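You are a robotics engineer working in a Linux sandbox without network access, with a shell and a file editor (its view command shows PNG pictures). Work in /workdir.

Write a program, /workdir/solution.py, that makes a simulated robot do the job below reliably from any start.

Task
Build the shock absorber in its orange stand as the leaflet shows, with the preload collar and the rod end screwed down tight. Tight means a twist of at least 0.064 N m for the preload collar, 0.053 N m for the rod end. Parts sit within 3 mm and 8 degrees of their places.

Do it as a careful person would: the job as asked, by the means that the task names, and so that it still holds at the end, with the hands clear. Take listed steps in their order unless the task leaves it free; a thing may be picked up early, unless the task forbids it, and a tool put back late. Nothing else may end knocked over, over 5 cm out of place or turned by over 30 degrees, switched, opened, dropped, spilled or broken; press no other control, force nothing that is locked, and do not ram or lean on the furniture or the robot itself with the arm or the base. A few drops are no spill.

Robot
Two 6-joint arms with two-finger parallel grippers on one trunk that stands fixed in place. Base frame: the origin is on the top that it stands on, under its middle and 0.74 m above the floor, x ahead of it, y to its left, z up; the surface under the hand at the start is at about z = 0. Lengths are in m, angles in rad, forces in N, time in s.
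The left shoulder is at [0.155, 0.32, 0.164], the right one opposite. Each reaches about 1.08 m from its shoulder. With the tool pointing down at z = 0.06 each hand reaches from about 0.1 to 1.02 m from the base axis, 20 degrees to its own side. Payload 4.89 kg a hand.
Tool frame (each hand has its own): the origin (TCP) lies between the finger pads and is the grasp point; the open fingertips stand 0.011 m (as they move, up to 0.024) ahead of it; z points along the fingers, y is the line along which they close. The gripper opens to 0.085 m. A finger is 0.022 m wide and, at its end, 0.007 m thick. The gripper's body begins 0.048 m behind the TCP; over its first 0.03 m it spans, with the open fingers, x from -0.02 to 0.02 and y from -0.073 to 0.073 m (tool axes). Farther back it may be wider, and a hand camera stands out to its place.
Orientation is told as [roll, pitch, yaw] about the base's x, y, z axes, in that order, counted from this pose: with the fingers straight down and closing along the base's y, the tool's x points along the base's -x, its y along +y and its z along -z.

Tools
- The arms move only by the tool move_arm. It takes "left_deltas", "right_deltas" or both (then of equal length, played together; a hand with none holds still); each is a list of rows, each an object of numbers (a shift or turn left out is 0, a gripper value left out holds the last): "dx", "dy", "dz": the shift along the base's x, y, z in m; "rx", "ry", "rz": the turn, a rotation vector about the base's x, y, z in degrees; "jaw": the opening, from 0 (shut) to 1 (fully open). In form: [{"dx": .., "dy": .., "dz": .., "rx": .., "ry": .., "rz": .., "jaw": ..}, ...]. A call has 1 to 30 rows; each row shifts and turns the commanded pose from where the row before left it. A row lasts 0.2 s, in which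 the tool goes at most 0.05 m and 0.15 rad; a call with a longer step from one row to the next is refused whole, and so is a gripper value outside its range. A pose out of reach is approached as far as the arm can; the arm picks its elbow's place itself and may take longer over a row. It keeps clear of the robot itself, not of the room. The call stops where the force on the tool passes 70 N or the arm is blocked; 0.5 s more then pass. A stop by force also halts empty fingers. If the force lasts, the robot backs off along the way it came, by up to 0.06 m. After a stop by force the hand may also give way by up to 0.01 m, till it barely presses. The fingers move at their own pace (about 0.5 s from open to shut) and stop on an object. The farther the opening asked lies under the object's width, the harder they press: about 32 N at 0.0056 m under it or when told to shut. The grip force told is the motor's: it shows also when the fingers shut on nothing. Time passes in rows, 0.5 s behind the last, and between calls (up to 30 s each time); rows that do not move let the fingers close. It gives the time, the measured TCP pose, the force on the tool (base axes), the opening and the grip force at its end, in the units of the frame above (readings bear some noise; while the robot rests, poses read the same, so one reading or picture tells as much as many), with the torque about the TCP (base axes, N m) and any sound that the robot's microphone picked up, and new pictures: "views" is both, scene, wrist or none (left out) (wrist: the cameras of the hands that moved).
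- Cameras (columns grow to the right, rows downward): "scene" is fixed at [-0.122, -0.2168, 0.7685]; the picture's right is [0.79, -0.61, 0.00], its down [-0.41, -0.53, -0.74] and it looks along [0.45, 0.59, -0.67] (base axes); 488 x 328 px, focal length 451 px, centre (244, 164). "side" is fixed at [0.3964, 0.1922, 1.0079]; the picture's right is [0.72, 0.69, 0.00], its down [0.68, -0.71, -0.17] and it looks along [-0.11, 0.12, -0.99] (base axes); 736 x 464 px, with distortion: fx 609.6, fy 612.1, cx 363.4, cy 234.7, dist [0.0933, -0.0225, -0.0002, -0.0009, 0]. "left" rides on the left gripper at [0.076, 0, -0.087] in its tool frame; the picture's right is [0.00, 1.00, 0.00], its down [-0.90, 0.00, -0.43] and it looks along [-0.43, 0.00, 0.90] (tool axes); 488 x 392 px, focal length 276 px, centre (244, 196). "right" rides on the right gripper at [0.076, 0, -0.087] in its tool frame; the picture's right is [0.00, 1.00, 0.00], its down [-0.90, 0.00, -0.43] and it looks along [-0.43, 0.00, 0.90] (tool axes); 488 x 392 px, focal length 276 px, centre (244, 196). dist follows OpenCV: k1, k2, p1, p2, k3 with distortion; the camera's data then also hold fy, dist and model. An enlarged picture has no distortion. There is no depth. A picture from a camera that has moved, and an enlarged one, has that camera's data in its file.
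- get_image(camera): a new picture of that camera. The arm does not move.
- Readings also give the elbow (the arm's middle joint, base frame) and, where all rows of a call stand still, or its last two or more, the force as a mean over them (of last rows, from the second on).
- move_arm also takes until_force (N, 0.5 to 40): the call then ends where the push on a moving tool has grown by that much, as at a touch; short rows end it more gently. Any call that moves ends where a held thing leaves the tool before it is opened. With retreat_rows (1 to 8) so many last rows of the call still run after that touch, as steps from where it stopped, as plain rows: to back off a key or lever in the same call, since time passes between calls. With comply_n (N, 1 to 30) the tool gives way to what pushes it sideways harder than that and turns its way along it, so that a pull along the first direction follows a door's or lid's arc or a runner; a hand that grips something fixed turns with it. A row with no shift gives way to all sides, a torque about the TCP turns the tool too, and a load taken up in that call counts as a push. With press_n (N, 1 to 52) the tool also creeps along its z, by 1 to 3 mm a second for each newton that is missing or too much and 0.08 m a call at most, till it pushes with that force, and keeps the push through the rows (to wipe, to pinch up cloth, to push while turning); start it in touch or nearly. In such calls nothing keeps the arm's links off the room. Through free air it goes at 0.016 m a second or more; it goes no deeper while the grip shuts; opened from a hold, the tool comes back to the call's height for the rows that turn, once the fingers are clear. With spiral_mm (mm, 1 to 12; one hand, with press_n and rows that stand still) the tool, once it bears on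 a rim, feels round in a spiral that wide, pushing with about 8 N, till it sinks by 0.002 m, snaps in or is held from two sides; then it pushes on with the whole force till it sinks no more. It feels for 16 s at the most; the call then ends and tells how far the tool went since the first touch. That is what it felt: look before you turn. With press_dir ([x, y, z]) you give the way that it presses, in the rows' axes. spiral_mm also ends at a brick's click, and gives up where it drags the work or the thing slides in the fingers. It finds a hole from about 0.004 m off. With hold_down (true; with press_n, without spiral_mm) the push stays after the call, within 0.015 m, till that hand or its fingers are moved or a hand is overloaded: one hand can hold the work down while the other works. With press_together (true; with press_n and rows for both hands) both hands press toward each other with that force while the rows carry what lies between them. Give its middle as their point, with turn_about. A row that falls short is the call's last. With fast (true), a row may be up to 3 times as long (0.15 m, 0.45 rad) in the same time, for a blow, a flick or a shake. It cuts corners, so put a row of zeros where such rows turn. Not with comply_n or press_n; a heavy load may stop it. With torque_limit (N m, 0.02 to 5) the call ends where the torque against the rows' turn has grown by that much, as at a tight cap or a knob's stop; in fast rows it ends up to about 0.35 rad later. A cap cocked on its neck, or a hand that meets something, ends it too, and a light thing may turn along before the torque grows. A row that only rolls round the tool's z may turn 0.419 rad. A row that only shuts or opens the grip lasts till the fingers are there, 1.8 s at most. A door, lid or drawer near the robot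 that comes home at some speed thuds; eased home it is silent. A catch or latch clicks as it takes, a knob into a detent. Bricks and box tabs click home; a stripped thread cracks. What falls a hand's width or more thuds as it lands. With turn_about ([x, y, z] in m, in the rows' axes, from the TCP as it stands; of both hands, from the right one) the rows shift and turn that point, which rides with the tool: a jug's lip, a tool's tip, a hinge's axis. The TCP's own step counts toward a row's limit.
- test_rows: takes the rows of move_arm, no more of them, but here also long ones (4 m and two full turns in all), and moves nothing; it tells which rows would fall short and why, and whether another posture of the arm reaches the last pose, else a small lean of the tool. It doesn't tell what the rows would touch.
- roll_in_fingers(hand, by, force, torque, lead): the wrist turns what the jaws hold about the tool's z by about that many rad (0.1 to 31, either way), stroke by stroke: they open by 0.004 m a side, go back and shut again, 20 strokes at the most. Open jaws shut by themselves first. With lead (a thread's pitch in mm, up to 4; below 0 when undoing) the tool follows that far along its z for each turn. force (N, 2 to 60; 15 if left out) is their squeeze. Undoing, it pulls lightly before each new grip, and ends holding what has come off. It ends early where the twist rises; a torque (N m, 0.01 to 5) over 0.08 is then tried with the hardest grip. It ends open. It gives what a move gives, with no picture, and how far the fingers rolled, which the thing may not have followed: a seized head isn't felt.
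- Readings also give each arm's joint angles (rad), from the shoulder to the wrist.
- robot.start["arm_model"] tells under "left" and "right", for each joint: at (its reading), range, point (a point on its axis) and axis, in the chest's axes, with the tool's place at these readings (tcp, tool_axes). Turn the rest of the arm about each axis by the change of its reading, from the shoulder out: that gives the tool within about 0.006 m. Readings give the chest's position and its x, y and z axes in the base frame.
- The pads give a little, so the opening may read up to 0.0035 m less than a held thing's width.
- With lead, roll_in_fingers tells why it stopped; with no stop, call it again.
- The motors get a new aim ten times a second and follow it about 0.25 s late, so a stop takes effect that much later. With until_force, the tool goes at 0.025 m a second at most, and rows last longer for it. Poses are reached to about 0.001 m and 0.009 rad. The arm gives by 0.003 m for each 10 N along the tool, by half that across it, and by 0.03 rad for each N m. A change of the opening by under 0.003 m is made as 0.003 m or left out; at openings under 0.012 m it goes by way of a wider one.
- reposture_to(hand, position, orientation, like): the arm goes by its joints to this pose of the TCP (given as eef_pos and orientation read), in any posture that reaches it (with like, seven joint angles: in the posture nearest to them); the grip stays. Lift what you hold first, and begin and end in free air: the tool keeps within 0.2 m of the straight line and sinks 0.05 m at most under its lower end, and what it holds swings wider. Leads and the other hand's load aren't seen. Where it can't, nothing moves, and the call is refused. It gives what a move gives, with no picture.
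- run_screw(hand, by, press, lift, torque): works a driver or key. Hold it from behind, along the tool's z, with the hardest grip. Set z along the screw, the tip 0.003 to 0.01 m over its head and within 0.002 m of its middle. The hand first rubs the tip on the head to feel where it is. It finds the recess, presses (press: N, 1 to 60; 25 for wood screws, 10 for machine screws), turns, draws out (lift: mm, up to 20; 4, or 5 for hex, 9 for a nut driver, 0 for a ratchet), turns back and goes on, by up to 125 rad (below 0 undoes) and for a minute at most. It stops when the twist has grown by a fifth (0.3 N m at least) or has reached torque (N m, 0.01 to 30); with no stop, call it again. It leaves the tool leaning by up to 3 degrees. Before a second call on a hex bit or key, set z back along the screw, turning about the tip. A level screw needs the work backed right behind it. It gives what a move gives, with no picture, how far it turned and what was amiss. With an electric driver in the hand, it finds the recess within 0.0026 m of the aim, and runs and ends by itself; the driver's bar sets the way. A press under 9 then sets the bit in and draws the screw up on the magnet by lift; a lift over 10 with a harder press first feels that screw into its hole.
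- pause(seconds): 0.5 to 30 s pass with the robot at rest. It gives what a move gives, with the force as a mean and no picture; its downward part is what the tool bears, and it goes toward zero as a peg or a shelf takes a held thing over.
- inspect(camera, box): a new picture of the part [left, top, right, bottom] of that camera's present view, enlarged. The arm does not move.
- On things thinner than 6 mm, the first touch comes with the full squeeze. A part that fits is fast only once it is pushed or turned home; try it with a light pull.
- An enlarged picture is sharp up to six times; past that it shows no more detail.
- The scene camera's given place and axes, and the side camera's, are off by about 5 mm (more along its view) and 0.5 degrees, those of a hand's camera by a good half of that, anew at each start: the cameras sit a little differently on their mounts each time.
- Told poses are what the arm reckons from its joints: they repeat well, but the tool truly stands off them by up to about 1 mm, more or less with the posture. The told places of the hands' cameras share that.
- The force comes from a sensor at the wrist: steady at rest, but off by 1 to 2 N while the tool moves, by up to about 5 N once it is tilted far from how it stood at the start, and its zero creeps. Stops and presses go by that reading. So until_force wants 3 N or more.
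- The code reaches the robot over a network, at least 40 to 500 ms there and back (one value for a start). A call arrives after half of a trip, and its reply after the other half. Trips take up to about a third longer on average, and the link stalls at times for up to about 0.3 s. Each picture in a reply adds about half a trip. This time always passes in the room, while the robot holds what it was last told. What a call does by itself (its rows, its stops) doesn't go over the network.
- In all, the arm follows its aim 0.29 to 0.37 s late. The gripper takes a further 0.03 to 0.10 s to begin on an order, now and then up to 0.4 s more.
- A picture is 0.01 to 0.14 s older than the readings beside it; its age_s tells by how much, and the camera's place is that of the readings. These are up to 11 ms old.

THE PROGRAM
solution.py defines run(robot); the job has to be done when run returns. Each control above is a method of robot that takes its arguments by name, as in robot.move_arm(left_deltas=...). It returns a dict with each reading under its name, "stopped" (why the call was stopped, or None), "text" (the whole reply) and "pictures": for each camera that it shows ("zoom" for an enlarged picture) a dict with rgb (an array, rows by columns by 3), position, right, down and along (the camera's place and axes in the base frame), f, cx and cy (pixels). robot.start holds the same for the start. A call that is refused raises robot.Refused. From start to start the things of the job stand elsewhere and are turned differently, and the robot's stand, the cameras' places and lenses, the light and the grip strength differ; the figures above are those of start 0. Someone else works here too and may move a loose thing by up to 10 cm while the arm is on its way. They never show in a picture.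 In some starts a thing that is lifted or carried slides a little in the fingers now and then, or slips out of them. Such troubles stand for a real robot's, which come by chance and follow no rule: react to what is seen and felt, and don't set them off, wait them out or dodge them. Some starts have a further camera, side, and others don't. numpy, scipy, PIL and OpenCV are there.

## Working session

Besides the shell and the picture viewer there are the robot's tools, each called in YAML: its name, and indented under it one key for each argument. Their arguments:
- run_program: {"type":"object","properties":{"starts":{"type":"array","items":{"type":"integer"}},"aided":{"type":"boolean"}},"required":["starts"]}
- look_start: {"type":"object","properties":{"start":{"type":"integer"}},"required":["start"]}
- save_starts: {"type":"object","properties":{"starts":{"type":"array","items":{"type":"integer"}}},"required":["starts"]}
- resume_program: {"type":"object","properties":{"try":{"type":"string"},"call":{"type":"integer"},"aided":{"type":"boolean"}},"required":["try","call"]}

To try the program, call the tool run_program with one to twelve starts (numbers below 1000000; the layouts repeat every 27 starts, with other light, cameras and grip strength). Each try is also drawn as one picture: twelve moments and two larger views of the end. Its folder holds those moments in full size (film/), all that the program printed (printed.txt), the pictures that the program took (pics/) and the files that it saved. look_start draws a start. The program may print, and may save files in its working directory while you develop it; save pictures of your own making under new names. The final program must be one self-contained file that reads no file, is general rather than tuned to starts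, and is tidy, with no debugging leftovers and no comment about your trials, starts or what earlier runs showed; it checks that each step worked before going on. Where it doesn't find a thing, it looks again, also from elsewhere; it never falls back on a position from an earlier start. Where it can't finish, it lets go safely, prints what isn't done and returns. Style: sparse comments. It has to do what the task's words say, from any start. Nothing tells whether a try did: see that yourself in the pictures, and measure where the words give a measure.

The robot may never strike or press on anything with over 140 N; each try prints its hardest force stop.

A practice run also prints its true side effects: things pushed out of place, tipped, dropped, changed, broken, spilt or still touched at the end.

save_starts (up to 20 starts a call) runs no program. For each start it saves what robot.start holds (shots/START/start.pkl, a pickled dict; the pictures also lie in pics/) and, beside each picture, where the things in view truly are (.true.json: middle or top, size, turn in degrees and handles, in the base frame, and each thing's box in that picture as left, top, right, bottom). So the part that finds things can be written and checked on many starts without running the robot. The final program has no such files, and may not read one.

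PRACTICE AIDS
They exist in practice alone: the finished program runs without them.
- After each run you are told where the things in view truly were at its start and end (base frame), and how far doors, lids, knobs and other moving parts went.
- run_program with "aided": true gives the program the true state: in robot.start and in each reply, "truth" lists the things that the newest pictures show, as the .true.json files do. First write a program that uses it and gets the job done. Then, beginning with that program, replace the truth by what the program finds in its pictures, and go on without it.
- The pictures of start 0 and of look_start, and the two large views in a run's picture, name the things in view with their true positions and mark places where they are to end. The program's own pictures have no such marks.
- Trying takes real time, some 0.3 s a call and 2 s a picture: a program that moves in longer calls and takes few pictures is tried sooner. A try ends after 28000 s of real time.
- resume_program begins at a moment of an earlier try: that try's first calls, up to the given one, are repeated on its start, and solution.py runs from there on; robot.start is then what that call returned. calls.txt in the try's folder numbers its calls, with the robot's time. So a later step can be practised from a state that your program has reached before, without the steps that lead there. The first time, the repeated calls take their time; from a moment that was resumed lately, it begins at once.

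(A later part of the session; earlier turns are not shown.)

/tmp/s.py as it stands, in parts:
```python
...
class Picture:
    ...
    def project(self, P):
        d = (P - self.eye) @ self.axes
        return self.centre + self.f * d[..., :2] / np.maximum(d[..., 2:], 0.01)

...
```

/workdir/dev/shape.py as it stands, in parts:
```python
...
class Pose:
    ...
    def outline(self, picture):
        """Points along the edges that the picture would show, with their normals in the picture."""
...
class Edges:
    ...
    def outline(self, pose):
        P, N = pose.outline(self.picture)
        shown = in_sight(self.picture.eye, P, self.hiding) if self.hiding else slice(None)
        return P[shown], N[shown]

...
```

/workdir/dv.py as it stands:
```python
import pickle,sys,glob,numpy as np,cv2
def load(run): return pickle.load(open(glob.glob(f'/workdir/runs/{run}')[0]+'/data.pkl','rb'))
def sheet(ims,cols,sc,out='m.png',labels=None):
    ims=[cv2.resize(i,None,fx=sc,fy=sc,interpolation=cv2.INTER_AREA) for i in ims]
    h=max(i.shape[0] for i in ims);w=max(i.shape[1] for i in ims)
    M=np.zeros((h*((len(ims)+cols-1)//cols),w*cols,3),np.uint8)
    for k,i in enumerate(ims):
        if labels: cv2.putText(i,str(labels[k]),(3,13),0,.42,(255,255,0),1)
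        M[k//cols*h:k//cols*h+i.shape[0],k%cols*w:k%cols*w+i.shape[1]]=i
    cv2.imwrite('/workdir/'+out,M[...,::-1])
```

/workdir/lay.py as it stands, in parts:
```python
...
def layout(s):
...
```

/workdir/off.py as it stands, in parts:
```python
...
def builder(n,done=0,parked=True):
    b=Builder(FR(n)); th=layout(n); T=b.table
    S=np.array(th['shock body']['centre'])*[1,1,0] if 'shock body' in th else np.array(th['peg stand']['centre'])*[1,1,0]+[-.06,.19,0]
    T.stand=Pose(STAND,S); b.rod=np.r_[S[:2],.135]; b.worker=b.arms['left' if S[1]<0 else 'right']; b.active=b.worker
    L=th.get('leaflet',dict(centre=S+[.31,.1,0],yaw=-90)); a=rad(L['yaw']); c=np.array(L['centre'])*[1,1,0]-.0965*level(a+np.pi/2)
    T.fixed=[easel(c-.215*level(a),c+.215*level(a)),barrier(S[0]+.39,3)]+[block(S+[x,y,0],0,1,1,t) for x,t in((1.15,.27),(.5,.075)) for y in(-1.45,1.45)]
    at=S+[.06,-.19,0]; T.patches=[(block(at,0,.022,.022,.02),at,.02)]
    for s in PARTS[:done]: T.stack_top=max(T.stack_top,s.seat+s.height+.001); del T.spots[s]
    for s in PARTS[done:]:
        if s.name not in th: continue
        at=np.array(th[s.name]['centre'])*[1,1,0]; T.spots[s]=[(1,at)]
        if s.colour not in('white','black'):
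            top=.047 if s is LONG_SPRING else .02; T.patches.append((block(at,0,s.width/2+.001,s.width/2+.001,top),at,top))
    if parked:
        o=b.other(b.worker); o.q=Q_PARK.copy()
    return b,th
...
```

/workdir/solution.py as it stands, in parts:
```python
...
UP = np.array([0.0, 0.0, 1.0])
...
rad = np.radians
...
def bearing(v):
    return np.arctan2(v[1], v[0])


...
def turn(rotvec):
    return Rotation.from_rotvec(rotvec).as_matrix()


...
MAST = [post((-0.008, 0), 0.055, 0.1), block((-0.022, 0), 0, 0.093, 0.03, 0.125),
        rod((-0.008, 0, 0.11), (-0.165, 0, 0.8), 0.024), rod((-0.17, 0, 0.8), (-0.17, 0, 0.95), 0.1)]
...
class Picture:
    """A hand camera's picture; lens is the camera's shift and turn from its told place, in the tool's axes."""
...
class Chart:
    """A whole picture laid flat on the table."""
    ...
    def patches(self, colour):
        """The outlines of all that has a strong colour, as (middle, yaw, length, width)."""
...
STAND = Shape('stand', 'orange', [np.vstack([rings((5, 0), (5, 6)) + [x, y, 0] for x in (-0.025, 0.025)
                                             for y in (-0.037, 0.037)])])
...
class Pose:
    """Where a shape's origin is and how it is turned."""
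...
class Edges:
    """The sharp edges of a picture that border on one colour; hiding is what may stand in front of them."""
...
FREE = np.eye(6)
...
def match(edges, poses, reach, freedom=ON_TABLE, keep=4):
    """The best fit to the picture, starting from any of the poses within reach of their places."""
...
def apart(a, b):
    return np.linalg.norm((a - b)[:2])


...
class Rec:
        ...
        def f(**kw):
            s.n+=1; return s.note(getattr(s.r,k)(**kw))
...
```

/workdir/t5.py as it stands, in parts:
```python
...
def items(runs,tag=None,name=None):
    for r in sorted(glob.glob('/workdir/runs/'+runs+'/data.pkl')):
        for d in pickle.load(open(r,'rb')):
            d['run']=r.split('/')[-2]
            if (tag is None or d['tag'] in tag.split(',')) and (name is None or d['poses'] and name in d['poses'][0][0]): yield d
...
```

```bash
cd /workdir && grep -E " cap | lens | stand |TROUBLE" runs/077_start181/log.txt | cut -c1-190 | head -44; python3 - <<'E'
from dv import *
D=[d for d in load('077_start181') if d['tag']=='cap']
sheet([d['shot']['rgb'].copy() for d in D[:12]],4,0.66,labels=['%d m %.2f'%(d['n'],d['poses'][0][3]) for d in D[:12]])
E
```

```text
  7    11 stand <stand [287.6 291.8  -5.6] ax [0. 0. 1.] m 0.43 yaw -89.8 err [-12.4  21.8] tilt 0>
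 24    41 cap <cap [297.2 277.   88.4] ax [0. 0. 1.] m 0.41 err [-2.8  7. ] tilt 0> 
 27    47 cap <cap [300.8 274.8  88.4] ax [0. 0. 1.] m 0.32 err [0.8 4.8] tilt 0> 
 30    51 cap <cap [298.1 277.1  88.4] ax [0. 0. 1.] m 0.33 err [-1.9  7.1] tilt 0> 
 33    54 cap <cap [301.5 275.8  88.4] ax [0. 0. 1.] m 0.17 err [1.5 5.8] tilt 0> 
 36    59 cap <cap [297.8 273.3  88.4] ax [0. 0. 1.] m 0.63 err [-2.2  3.3] tilt 0> 
 39    64 cap <cap [295.7 271.7  88.4] ax [0. 0. 1.] m 0.60 err [-4.3  1.7] tilt 0> 
 39    64 TROUBLE the shock body was not seen well
 44    68 stand <stand [286.2 285.5   9.5] ax [0. 0. 1.] m 0.43 yaw -89.9 err [-13.8  15.5] tilt 0>
 59    96 cap <cap [300.7 273.1  88.4] ax [0. 0. 1.] m 0.74 err [0.7 3.1] tilt 0> 
 62   102 cap <cap [303.1 266.9  88.4] ax [0. 0. 1.] m 0.60 err [ 3.1 -3.1] tilt 0> 
 65   106 cap <cap [303.6 270.6  88.4] ax [0. 0. 1.] m 0.64 err [3.6 0.6] tilt 0> 
 68   110 cap <cap [304.2 271.5  88.4] ax [0. 0. 1.] m 0.74 err [4.2 1.5] tilt 0> 
 71   115 cap <cap [292.8 257.5  88.4] ax [0. 0. 1.] m 0.75 err [ -7.2 -12.5] tilt 0> 
 74   119 cap <cap [295.7 271.7  88.4] ax [0. 0. 1.] m 0.62 err [-4.3  1.7] tilt 0> 
 74   119 lens [-2.2886 -3.5031  5.54    1.8628 -0.754  -0.3787 -1.3684 -3.6814 -0.046 ] [-0.0086 -0.2274  0.1676  0.0606 -0.0652 -0.0079 -0.0955 -0.0738 -0.0406  0.285 ]
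 78   124 stand <stand [299.7 269.3   3. ] ax [0. 0. 1.] m 0.83 yaw 0.1 err [-0.3 -0.7] tilt 0> <rod [299.5 269.8 134.8] ax [0. 0. 1.] m 0.82 err [-0.5 -0.2] tilt 0>
110   177 stand <stand [287.7 291.9  -6.1] ax [0. 0. 1.] m 0.44 yaw -90.1 err [-12.3  21.9] tilt 0>
127   207 cap <cap [297.3 276.9  88.4] ax [0. 0. 1.] m 0.40 err [-2.7  6.9] tilt 0> 
130   213 cap <cap [300.6 274.8  88.4] ax [0. 0. 1.] m 0.33 err [0.6 4.8] tilt 0> 
133   217 cap <cap [298.  277.   88.4] ax [0. 0. 1.] m 0.32 err [-2.  7.] tilt 0> 
136   220 cap <cap [301.8 276.6  88.4] ax [0. 0. 1.] m 0.13 err [1.8 6.6] tilt 0> 
139   225 cap <cap [297.9 273.4  88.4] ax [0. 0. 1.] m 0.61 err [-2.1  3.4] tilt 0> 
142   230 cap <cap [295.7 271.6  88.4] ax [0. 0. 1.] m 0.59 err [-4.3  1.6] tilt 0> 
142   230 TROUBLE the shock body was not seen well
147   235 stand <stand [298.5 275.6   4.7] ax [0. 0. 1.] m 0.44 yaw 0.5 err [-1.5  5.6] tilt 0>
162   263 cap <cap [300.5 273.2  88.4] ax [0. 0. 1.] m 0.76 err [0.5 3.2] tilt 0> 
165   269 cap <cap [303.1 267.3  88.4] ax [0. 0. 1.] m 0.74 err [ 3.1 -2.7] tilt 0> 
168   273 cap <cap [303.2 270.9  88.4] ax [0. 0. 1.] m 0.78 err [3.2 0.9] tilt 0> 
171   276 cap <cap [304.1 271.5  88.4] ax [0. 0. 1.] m 0.74 err [4.1 1.5] tilt 0> 
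174   281 cap <cap [296.6 255.7  88.4] ax [0. 0. 1.] m 0.71 err [ -3.4 -14.3] tilt 0> 
177   286 cap <cap [300.9 273.   88.4] ax [0. 0. 1.] m 0.67 err [0.9 3. ] tilt 0> 
177   286 lens [-2.0723 -3.2915  4.9514  1.3065 -0.8286  0.3346 -0.8242 -3.714   0.0635] [-0.0352 -0.1298 -0.0102 -0.0692  0.0388  0.0551 -0.165  -0.0559  0.1125  0.2379]
181   289 stand <stand [299.8 269.4   3. ] ax [0. 0. 1.] m 0.79 yaw 0.0 err [-0.2 -0.6] tilt 0> <rod [299.7 269.8 134.8] ax [0. 0. 1.] m 0.80 err [-0.3 -0.2] tilt 0>
675  1094 TROUBLE it would not go over the rod
```

View /workdir/m.png

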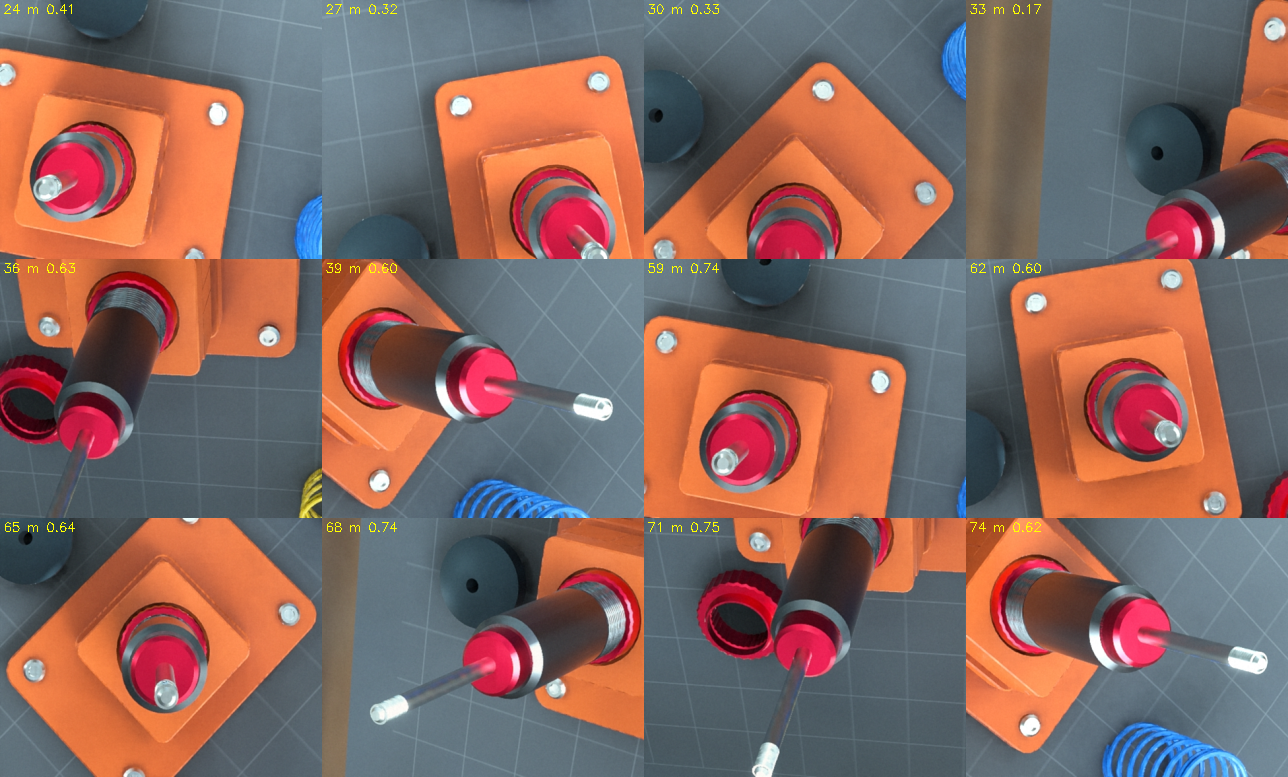

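```bash
cd /workdir && cat runs/077_start181/pics/008_zoom.json | head -c 900; echo; ls runs/077_start181; cat > g5.py <<'E'
import os; os.environ['OMP_NUM_THREADS']='1'; os.environ['OPENBLAS_NUM_THREADS']='1'
import glob,json,re,pickle,sys
import solution as S
from solution import *
S.log=lambda *a:None
def shot(f):
    j=json.load(open(f[:-3]+'json')); j=j.get('camera',j) if isinstance(j.get('camera'),dict) else j
    return j
if __name__=='__main__':
    print(shot('runs/077_start181/pics/007_right.png'))
E
python3 g5.py; ls -d runs/* | sed 's/_start.*//' | uniq -c | tail -22 | tr '\n' ' '
```

```text
{"position": [0.2791, 0.1007, 0.5501], "right": [-0.0021, 1.0, -0.0028], "down": [0.9755, 0.0028, 0.2203], "along": [0.2203, -0.0024, -0.9755], "f": 1394.5, "cx": -217.2, "cy": 466.0, "age_s": 0.048}
calls.txt
data.pkl
film
film.png
log.txt
pics
printed.txt
solution.py
{'position': [0.2791, 0.1007, 0.5502], 'right': [-0.0021, 1.0, -0.0028], 'down': [0.9755, 0.0028, 0.2202], 'along': [0.2202, -0.0023, -0.9755], 'f': 276.0, 'cx': 244.0, 'cy': 196.0, 'age_s': 0.035}
     12 runs/056       1 runs/057       1 runs/058       1 runs/059       1 runs/060       1 runs/061       6 runs/062      12 runs/063       1 runs/064       3 runs/065      12 runs/066       2 runs/067       1 runs/068      12 runs/069       2 runs/070       2 runs/071       1 runs/072       3 runs/073      12 runs/074       1 runs/075       6 runs/076       5 runs/077 
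```

```bash
cd /workdir && cat > g5.py <<'E'
import os; os.environ['OMP_NUM_THREADS']='1'; os.environ['OPENBLAS_NUM_THREADS']='1'
import glob,json,re,pickle,sys
import solution as S
from solution import *
from lay import layout
S.log=lambda *a:None
MOUNT=np.column_stack([[0,1,0],[-.9,0,-.43],[-.43,0,.9]]); MOUNT/=np.linalg.norm(MOUNT,axis=0)
def pic(f):
    j={k:np.array(v) if isinstance(v,list) else v for k,v in json.load(open(f[:-3]+'json')).items()}
    j['rgb']=cv2.imread(f)[...,::-1].copy()
    R=np.column_stack([j[k] for k in ('right','down','along')])@np.linalg.inv(MOUNT)
    return Picture(j,R,np.zeros(6))
def truth(s):
    th=layout(s%27)
    return np.array(th['shock body']['centre'])*[1,1,0] if 'shock body' in th else np.array(th['peg stand']['centre'])*[1,1,0]+[-.06,.19,0]
def cases():
    for d in sorted(glob.glob('runs/0[4-7][0-9]_start*')):
        if d[5:8] not in ('049','055','056','063','066','069','074','077'): continue
        fs=[f for f in sorted(glob.glob(d+'/pics/*png')) if '/000_' not in f]
        if 'right' in fs[0] and 'zoom' in fs[1]: yield d,fs[0],fs[1],truth(int(d.split('start')[1]))
if __name__=='__main__':
  for d,a,z,T in cases():
    ch=Chart(pic(a),.085,np.array([.28,.1,0]),MAST)
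    for at,yaw,l,w in ch.patches('orange'):
        if 0.04<min(l,w) and max(l,w)<.11:
            E=Edges(pic(z),'orange')
            g=[Pose(STAND, at * [1, 1, 0], turn(y * UP)) for y in rad(np.arange(-90, 90, 10))]
            s=match(E,g,.025,FREE[[0,1,2,5]])
            t=match(E,[Pose(STAND,T)],.008,FREE[[0,1,2,5]])
            err=(s.p-T)*1000
            if s.match<.55 or np.hypot(*err[:2])>6 or apart(at,T)>.007:
              print(d[5:],'patch',((at-T)[:2]*1000).round(),round(np.degrees(yaw)),round(l,3),round(w,3),'fit',err.round(),round(np.degrees(bearing(s.R[:,0]))),round(s.match,2),'true',((t.p-T)*1000).round(),round(t.match,2))
            break
E
python3 g5.py
```

```text
049_start104 patch [-6.  2.] 90 0.081 0.058 fit [-5.  5. -2.] 0 0.84 true [-5.  5. -2.] 0.85
049_start109 patch [1. 0.] 90 0.082 0.058 fit [-11.  12.   2.] -90 0.41 true [ 1.  3. -4.] 0.34
049_start110 patch [ 1. 11.] 90 0.081 0.057 fit [ 1.  6. -8.] 0 0.71 true [ 1.  6. -8.] 0.71
055_start117 patch [2. 5.] 90 0.052 0.056 fit [2. 2. 3.] 0 0.38 true [2. 2. 3.] 0.38
055_start119 patch [-3.  2.] 73 0.05 0.061 fit [0. 6. 7.] 0 0.54 true [0. 6. 8.] 0.57
055_start121 patch [ 1. -0.] 0 0.058 0.084 fit [ 0.  2. -0.] 0 0.49 true [ 0.  2. -0.] 0.48
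055_start123 patch [-5.  3.] 90 0.085 0.058 fit [-5.  3.  2.] 0 0.7 true [-5.  3.  2.] 0.7
063_start146 patch [-2.  6.] 90 0.08 0.057 fit [-1.  7.  1.] 0 0.47 true [-1.  6.  4.] 0.72
066_start151 patch [-1. -7.] 0 0.056 0.081 fit [-0. -3. -3.] 0 0.68 true [-0. -3. -3.] 0.68
066_start157 patch [-10.  -2.] 12 0.049 0.051 fit [-1.  1.  9.] 0 0.72 true [-1.  1.  9.] 0.72
066_start158 patch [1. 2.] 90 0.082 0.057 fit [ 2.  6. -9.] 0 0.63 true [  2.   6. -10.] 0.63
069_start163 patch [-4.  5.] 90 0.06 0.048 fit [0. 3. 4.] 0 0.62 true [0. 3. 4.] 0.62
069_start164 patch [4. 2.] 90 0.081 0.057 fit [ 4. -3. -4.] 0 0.43 true [ 4. -3. -4.] 0.43
069_start165 patch [-3.  3.] 90 0.082 0.058 fit [-1.  6. -0.] 0 0.45 true [-1.  6. -0.] 0.45
069_start166 patch [-4. -7.] 90 0.075 0.056 fit [-4. -5. -1.] 0 0.69 true [-4. -5. -1.] 0.68
069_start169 patch [-5. -6.] 0 0.057 0.078 fit [-4. -3. -6.] 0 0.63 true [-4. -4. -2.] 0.79
074_start174 patch [-13.  -3.] 22 0.055 0.068 fit [-3. -3.  3.] 0 0.62 true [-3. -3.  3.] 0.61
074_start176 patch [-9. -3.] 90 0.064 0.045 fit [-4.  2. -3.] 0 0.6 true [-4.  2. -3.] 0.61
074_start181 patch [-3.  6.] 90 0.079 0.058 fit [-12.  22.  -9.] -90 0.43 true [-2.  6.  1.] 0.4
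077_start164 patch [3. 1.] 0 0.056 0.08 fit [ 4. -4. -7.] 0 0.43 true [ 4. -4. -7.] 0.43
077_start171 patch [ 3. -2.] 90 0.082 0.06 fit [ 3. -1. -4.] 0 0.51 true [ 3. -2.  1.] 0.76
077_start181 patch [-3.  6.] 90 0.08 0.058 fit [-12.  22.  -9.] -90 0.43 true [-2.  6.  2.] 0.39
```

```bash
cd /workdir && cat > g6.py <<'E'
from g5 import *
from dv import sheet
ims=[];labels=[]
for d,a,z,T in cases():
    if d[5:] not in ('049_start109','074_start181','055_start117','069_start164','069_start165','049_start104'): continue
    p=pic(z); E=Edges(p,'orange'); t=match(E,[Pose(STAND,T)],.008,FREE[[0,1,2,5]])
    im=cv2.resize(p.rgb,None,fx=2,fy=2); P,N=t.outline(p)
    for u in p.project(P)[::2]: cv2.circle(im,(2*u+.5).round().astype(int),1,(0,255,255),-1)
    ims.append(im[100:680,130:850].copy()); labels.append(d[5:]+' %.2f'%t.match)
    print(d,t.match,E.grain,np.median(E.tint[E.tint>.11]))
sheet(ims,3,.62,labels=labels)
E
python3 g6.py
```

```text
runs/049_start104 0.8462769285430409 0.012968322 1.0
runs/049_start109 0.3379799159640086 0.021013461 1.0
runs/055_start117 0.38307967552611816 0.013401786 1.0
runs/069_start164 0.43062934187128765 0.018575052 1.0
runs/069_start165 0.44744457421286304 0.012349619 1.0
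runs/074_start181 0.40219948595231 0.019619398 1.0
```

View /workdir/m.png

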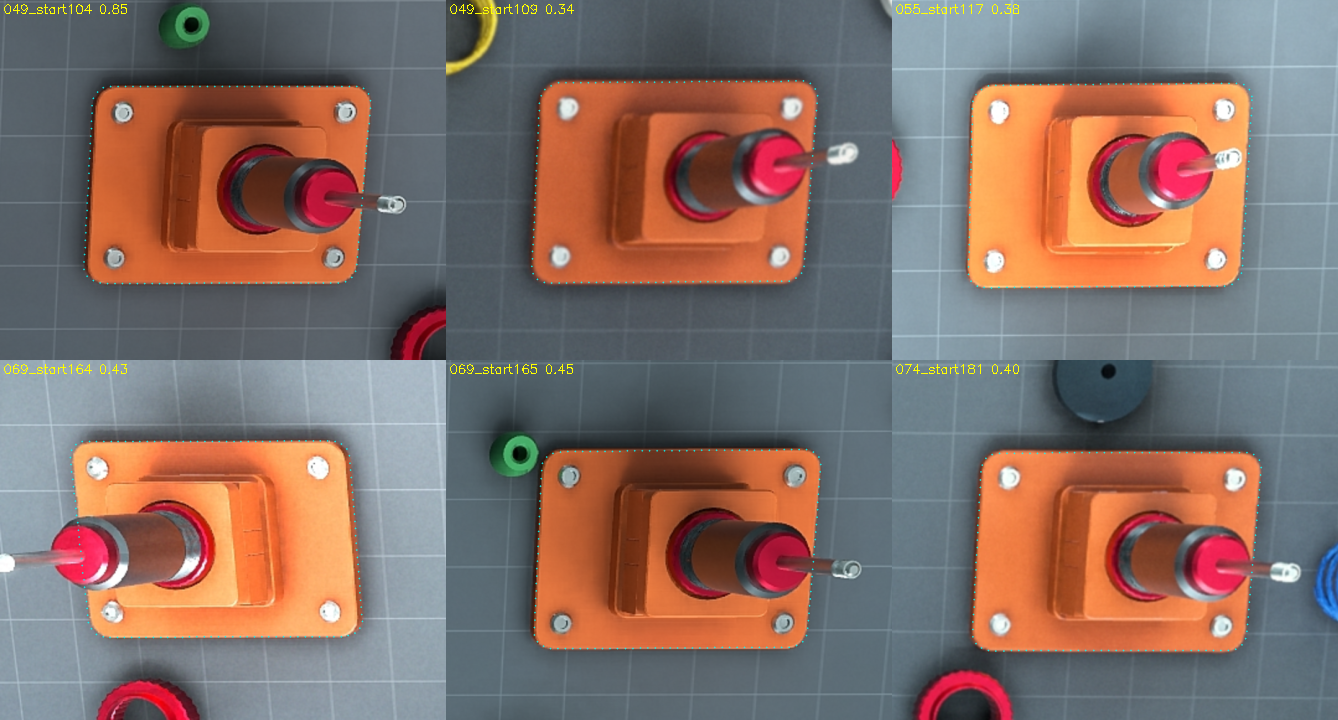

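```bash
cd /workdir && ls && wc -l dev/*.py && cat g5.py && grep -n "def find_stand" -A70 dev/job.py
```

```text
__pycache__
cover.pkl
cover2.pkl
dev
dv.py
feas.py
fin.sh
g1.py
g2.py
g3.py
g4.py
g5.py
g6.py
ids.py
last.sh
lay.py
m.png
m2.png
mk.sh
mont.py
off.py
off2.py
off3.py
off4.py
off5.py
off6.py
old
pics
rs.py
runs
shots
solution.py
start0
sub.py
summ.py
summ.txt
t1.py
t10.py
t11.py
t12.py
t13.py
t14.py
t15.py
t16.py
t2.py
t3.py
t4.py
t5.py
t6.py
t7.py
t8.py
t9.py
unused.py
   131 dev/arm.py
    60 dev/c1.py
   106 dev/chart.py
   314 dev/core.py
    23 dev/e1.py
    20 dev/e10.py
    26 dev/e11.py
    17 dev/e12.py
    11 dev/e13.py
    37 dev/e14.py
    39 dev/e15.py
    42 dev/e16.py
    42 dev/e17.py
    13 dev/e18.py
     8 dev/e19.py
    28 dev/e2.py
    28 dev/e20.py
     7 dev/e21.py
    13 dev/e22.py
     3 dev/e23.py
    14 dev/e24.py
    12 dev/e25.py
    13 dev/e26.py
    22 dev/e27.py
    13 dev/e28.py
    40 dev/e29.py
    22 dev/e3.py
    12 dev/e30.py
    10 dev/e31.py
    27 dev/e32.py
    13 dev/e33.py
    21 dev/e34.py
    25 dev/e4.py
    32 dev/e5.py
    11 dev/e6.py
    20 dev/e7.py
     7 dev/e8.py
    20 dev/e9.py
    42 dev/hook.py
   786 dev/job.py
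   128 dev/kin0.py
    27 dev/meas.py
    26 dev/pic.py
   277 dev/shape.py
    26 dev/tri.py
    75 dev/xarm.py
    72 dev/xw.py
  2761 total
import os; os.environ['OMP_NUM_THREADS']='1'; os.environ['OPENBLAS_NUM_THREADS']='1'
import glob,json,re,pickle,sys
import solution as S
from solution import *
from lay import layout
S.log=lambda *a:None
MOUNT=np.column_stack([[0,1,0],[-.9,0,-.43],[-.43,0,.9]]); MOUNT/=np.linalg.norm(MOUNT,axis=0)
def pic(f):
    j={k:np.array(v) if isinstance(v,list) else v for k,v in json.load(open(f[:-3]+'json')).items()}
    j['rgb']=cv2.imread(f)[...,::-1].copy()
    R=np.column_stack([j[k] for k in ('right','down','along')])@np.linalg.inv(MOUNT)
    return Picture(j,R,np.zeros(6))
def truth(s):
    th=layout(s%27)
    return np.array(th['shock body']['centre'])*[1,1,0] if 'shock body' in th else np.array(th['peg stand']['centre'])*[1,1,0]+[-.06,.19,0]
def cases():
    for d in sorted(glob.glob('runs/0[4-7][0-9]_start*')):
        if d[5:8] not in ('049','055','056','063','066','069','074','077'): continue
        fs=[f for f in sorted(glob.glob(d+'/pics/*png')) if '/000_' not in f]
        if 'right' in fs[0] and 'zoom' in fs[1]: yield d,fs[0],fs[1],truth(int(d.split('start')[1]))
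if __name__=='__main__':
  for d,a,z,T in cases():
    ch=Chart(pic(a),.085,np.array([.28,.1,0]),MAST)
    for at,yaw,l,w in ch.patches('orange'):
        if 0.04<min(l,w) and max(l,w)<.11:
            E=Edges(pic(z),'orange')
            g=[Pose(STAND, at * [1, 1, 0], turn(y * UP)) for y in rad(np.arange(-90, 90, 10))]
            s=match(E,g,.025,FREE[[0,1,2,5]])
            t=match(E,[Pose(STAND,T)],.008,FREE[[0,1,2,5]])
            err=(s.p-T)*1000
            if s.match<.55 or np.hypot(*err[:2])>6 or apart(at,T)>.007:
              print(d[5:],'patch',((at-T)[:2]*1000).round(),round(np.degrees(yaw)),round(l,3),round(w,3),'fit',err.round(),round(np.degrees(bearing(s.R[:,0]))),round(s.match,2),'true',((t.p-T)*1000).round(),round(t.match,2))
            break
194:    def find_stand(self):
195-        for side, y in (('right', 0.1), ('right', -0.2), ('left', 0.3), ('left', 0.0), ('right', 0.3)):
196-            arm, middle = self.arms[side], np.array([0.28, y, 0])
197-            if not self.go(arm, view_poses(side, middle, 0.55, [0, 10], rad([180, 0, 160, -160])), nearest=False):
198-                continue
199-            for at, _, length, width in self.chart(arm, middle).patches('orange'):
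200-                if 0.04 < min(length, width) and max(length, width) < 0.11:
201-                    guesses = [Pose(STAND, at * [1, 1, 0], turn(yaw * UP)) for yaw in rad(np.arange(-90, 90, 10))]
202-                    stand = match(Edges(arm.look(at, 0.15), STAND.colour), guesses, 0.025, FREE[[0, 1, 2, 5]])
203-                    log('stand', stand)
204-                    if stand.match > WEAK_MATCH:
205-                        return stand.moved(-stand.p[2] * UP)
206-        raise Trouble('the stand was not found')
207-
208-    def survey(self, ahead, aside):
209-        """Looks the table over from four places round the stand."""
210-        arm, at, charts = self.worker, self.table.stand.p, []
211-        for x, y in ((ahead, -aside), (-0.8 * ahead, -aside), (-0.8 * ahead, aside), (ahead, aside)):
212-            poses = view_poses(arm.side, at + [x, y, 0], 0.45, [0, 10, 20, 30], rad([180, 0, 160, -160]))
213-            if self.go(arm, poses, nearest=False):
214-                charts.append(self.chart(arm, at))
215-        return charts
216-
217-    def map_table(self):
218-        table, at = self.table, self.table.stand.p
219-        table.fixed = [barrier(at[0] + 0.09, 0.27), barrier(at[0] + 0.39, 3)]
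220-        charts = self.survey(0.11, 0.17)
221-        edge = np.vstack([chart.paper_edge() for chart in charts] + [at])
222-        foot = leaflet_foot(edge[(np.abs(edge - at - [0.2, 0, 0]) < [0.15, 0.46, 1]).all(1)])
223-        log('leaflet', foot)
224-        if not foot:
225-            raise Trouble('the leaflet was not found')
226-        unseen = [block(at + [x, y, 0], 0, 1, 1, top) for x, top in ((1.15, 0.27), (0.5, 0.075)) for y in (-1.45, 1.45)]
227-        table.fixed = [easel(*foot), table.fixed[1]] + unseen
228-        table.screens = [easel(*(end - [0.005, 0, 0] for end in foot))] + table.fixed[1:]
229-        for chart in charts:
230-            chart.hiding += table.screens
231-            table.update(chart)
232-
233-    def over_rod(self, heading, height=0.15):
234-        return fingers_at(np.r_[self.rod[:2], height], heading, TILT, 0.03)
235-
236-    def plan_swing(self, solids):
237-        """Finds the widest run of headings in which the hand can work low on the stand; False if it is too narrow."""
238-        space = self.space(self.worker, solids, 0.04)
239-        free = [space.room_along([self.over_rod(h + d, z) for d in rad([5, -5]) for z in (0.04, 0.1, 0.2)]) > 0
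240-                for h in HEADINGS]
241-        count, first = max((np.cumprod(np.roll(free[::-1], i + 1)).sum(), h) for i, h in enumerate(HEADINGS))
242-        self.heading = first - rad(5) * (count - 1)
243-        self.swing = min(rad(10) * (count - 1), np.pi)
244-        log('swing', self.worker.side, np.degrees(self.heading), np.degrees(self.swing), count)
245-        return count >= 5
246-
247-    def calibrate(self):
248-        """Finds the camera's true place, and the rod's, from views of the body's red cap from all round."""
249-        arm, sightings = self.worker, []
250-        cap = Pose(CAP, self.rod * [1, 1, 0] + CAP.seat * UP)
251-        slanted = list(view_poses(arm.side, cap.middle, 0.26, [35], HEADINGS[::4]))
252-        stops = [[self.over_rod(self.heading + share * self.swing, 0.17)] for share in (0.5, -0.5, 0)]
253-        stops += [[(p, R) for p, R in slanted if abs(wrap(bearing(p + R @ CAMERA_AT - cap.p) - way)) < 0.9]
254-                  for way in rad([70, 180, -70])]
255-        for poses in stops:
256-            if self.go(arm, poses, MAX_JAW):
257-                picture = arm.look(cap.middle, 0.06)
258-                seen = match(Edges(picture, CAP.colour), [cap], 0.018)
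259-                log('cap', seen, picture)
260-                if seen.match > FAIR_MATCH:
261-                    sightings.append((picture, picture.project(seen.middle)))
262-                    cap = seen if len(sightings) == 1 else cap
263-
264-        def misses(x):
```

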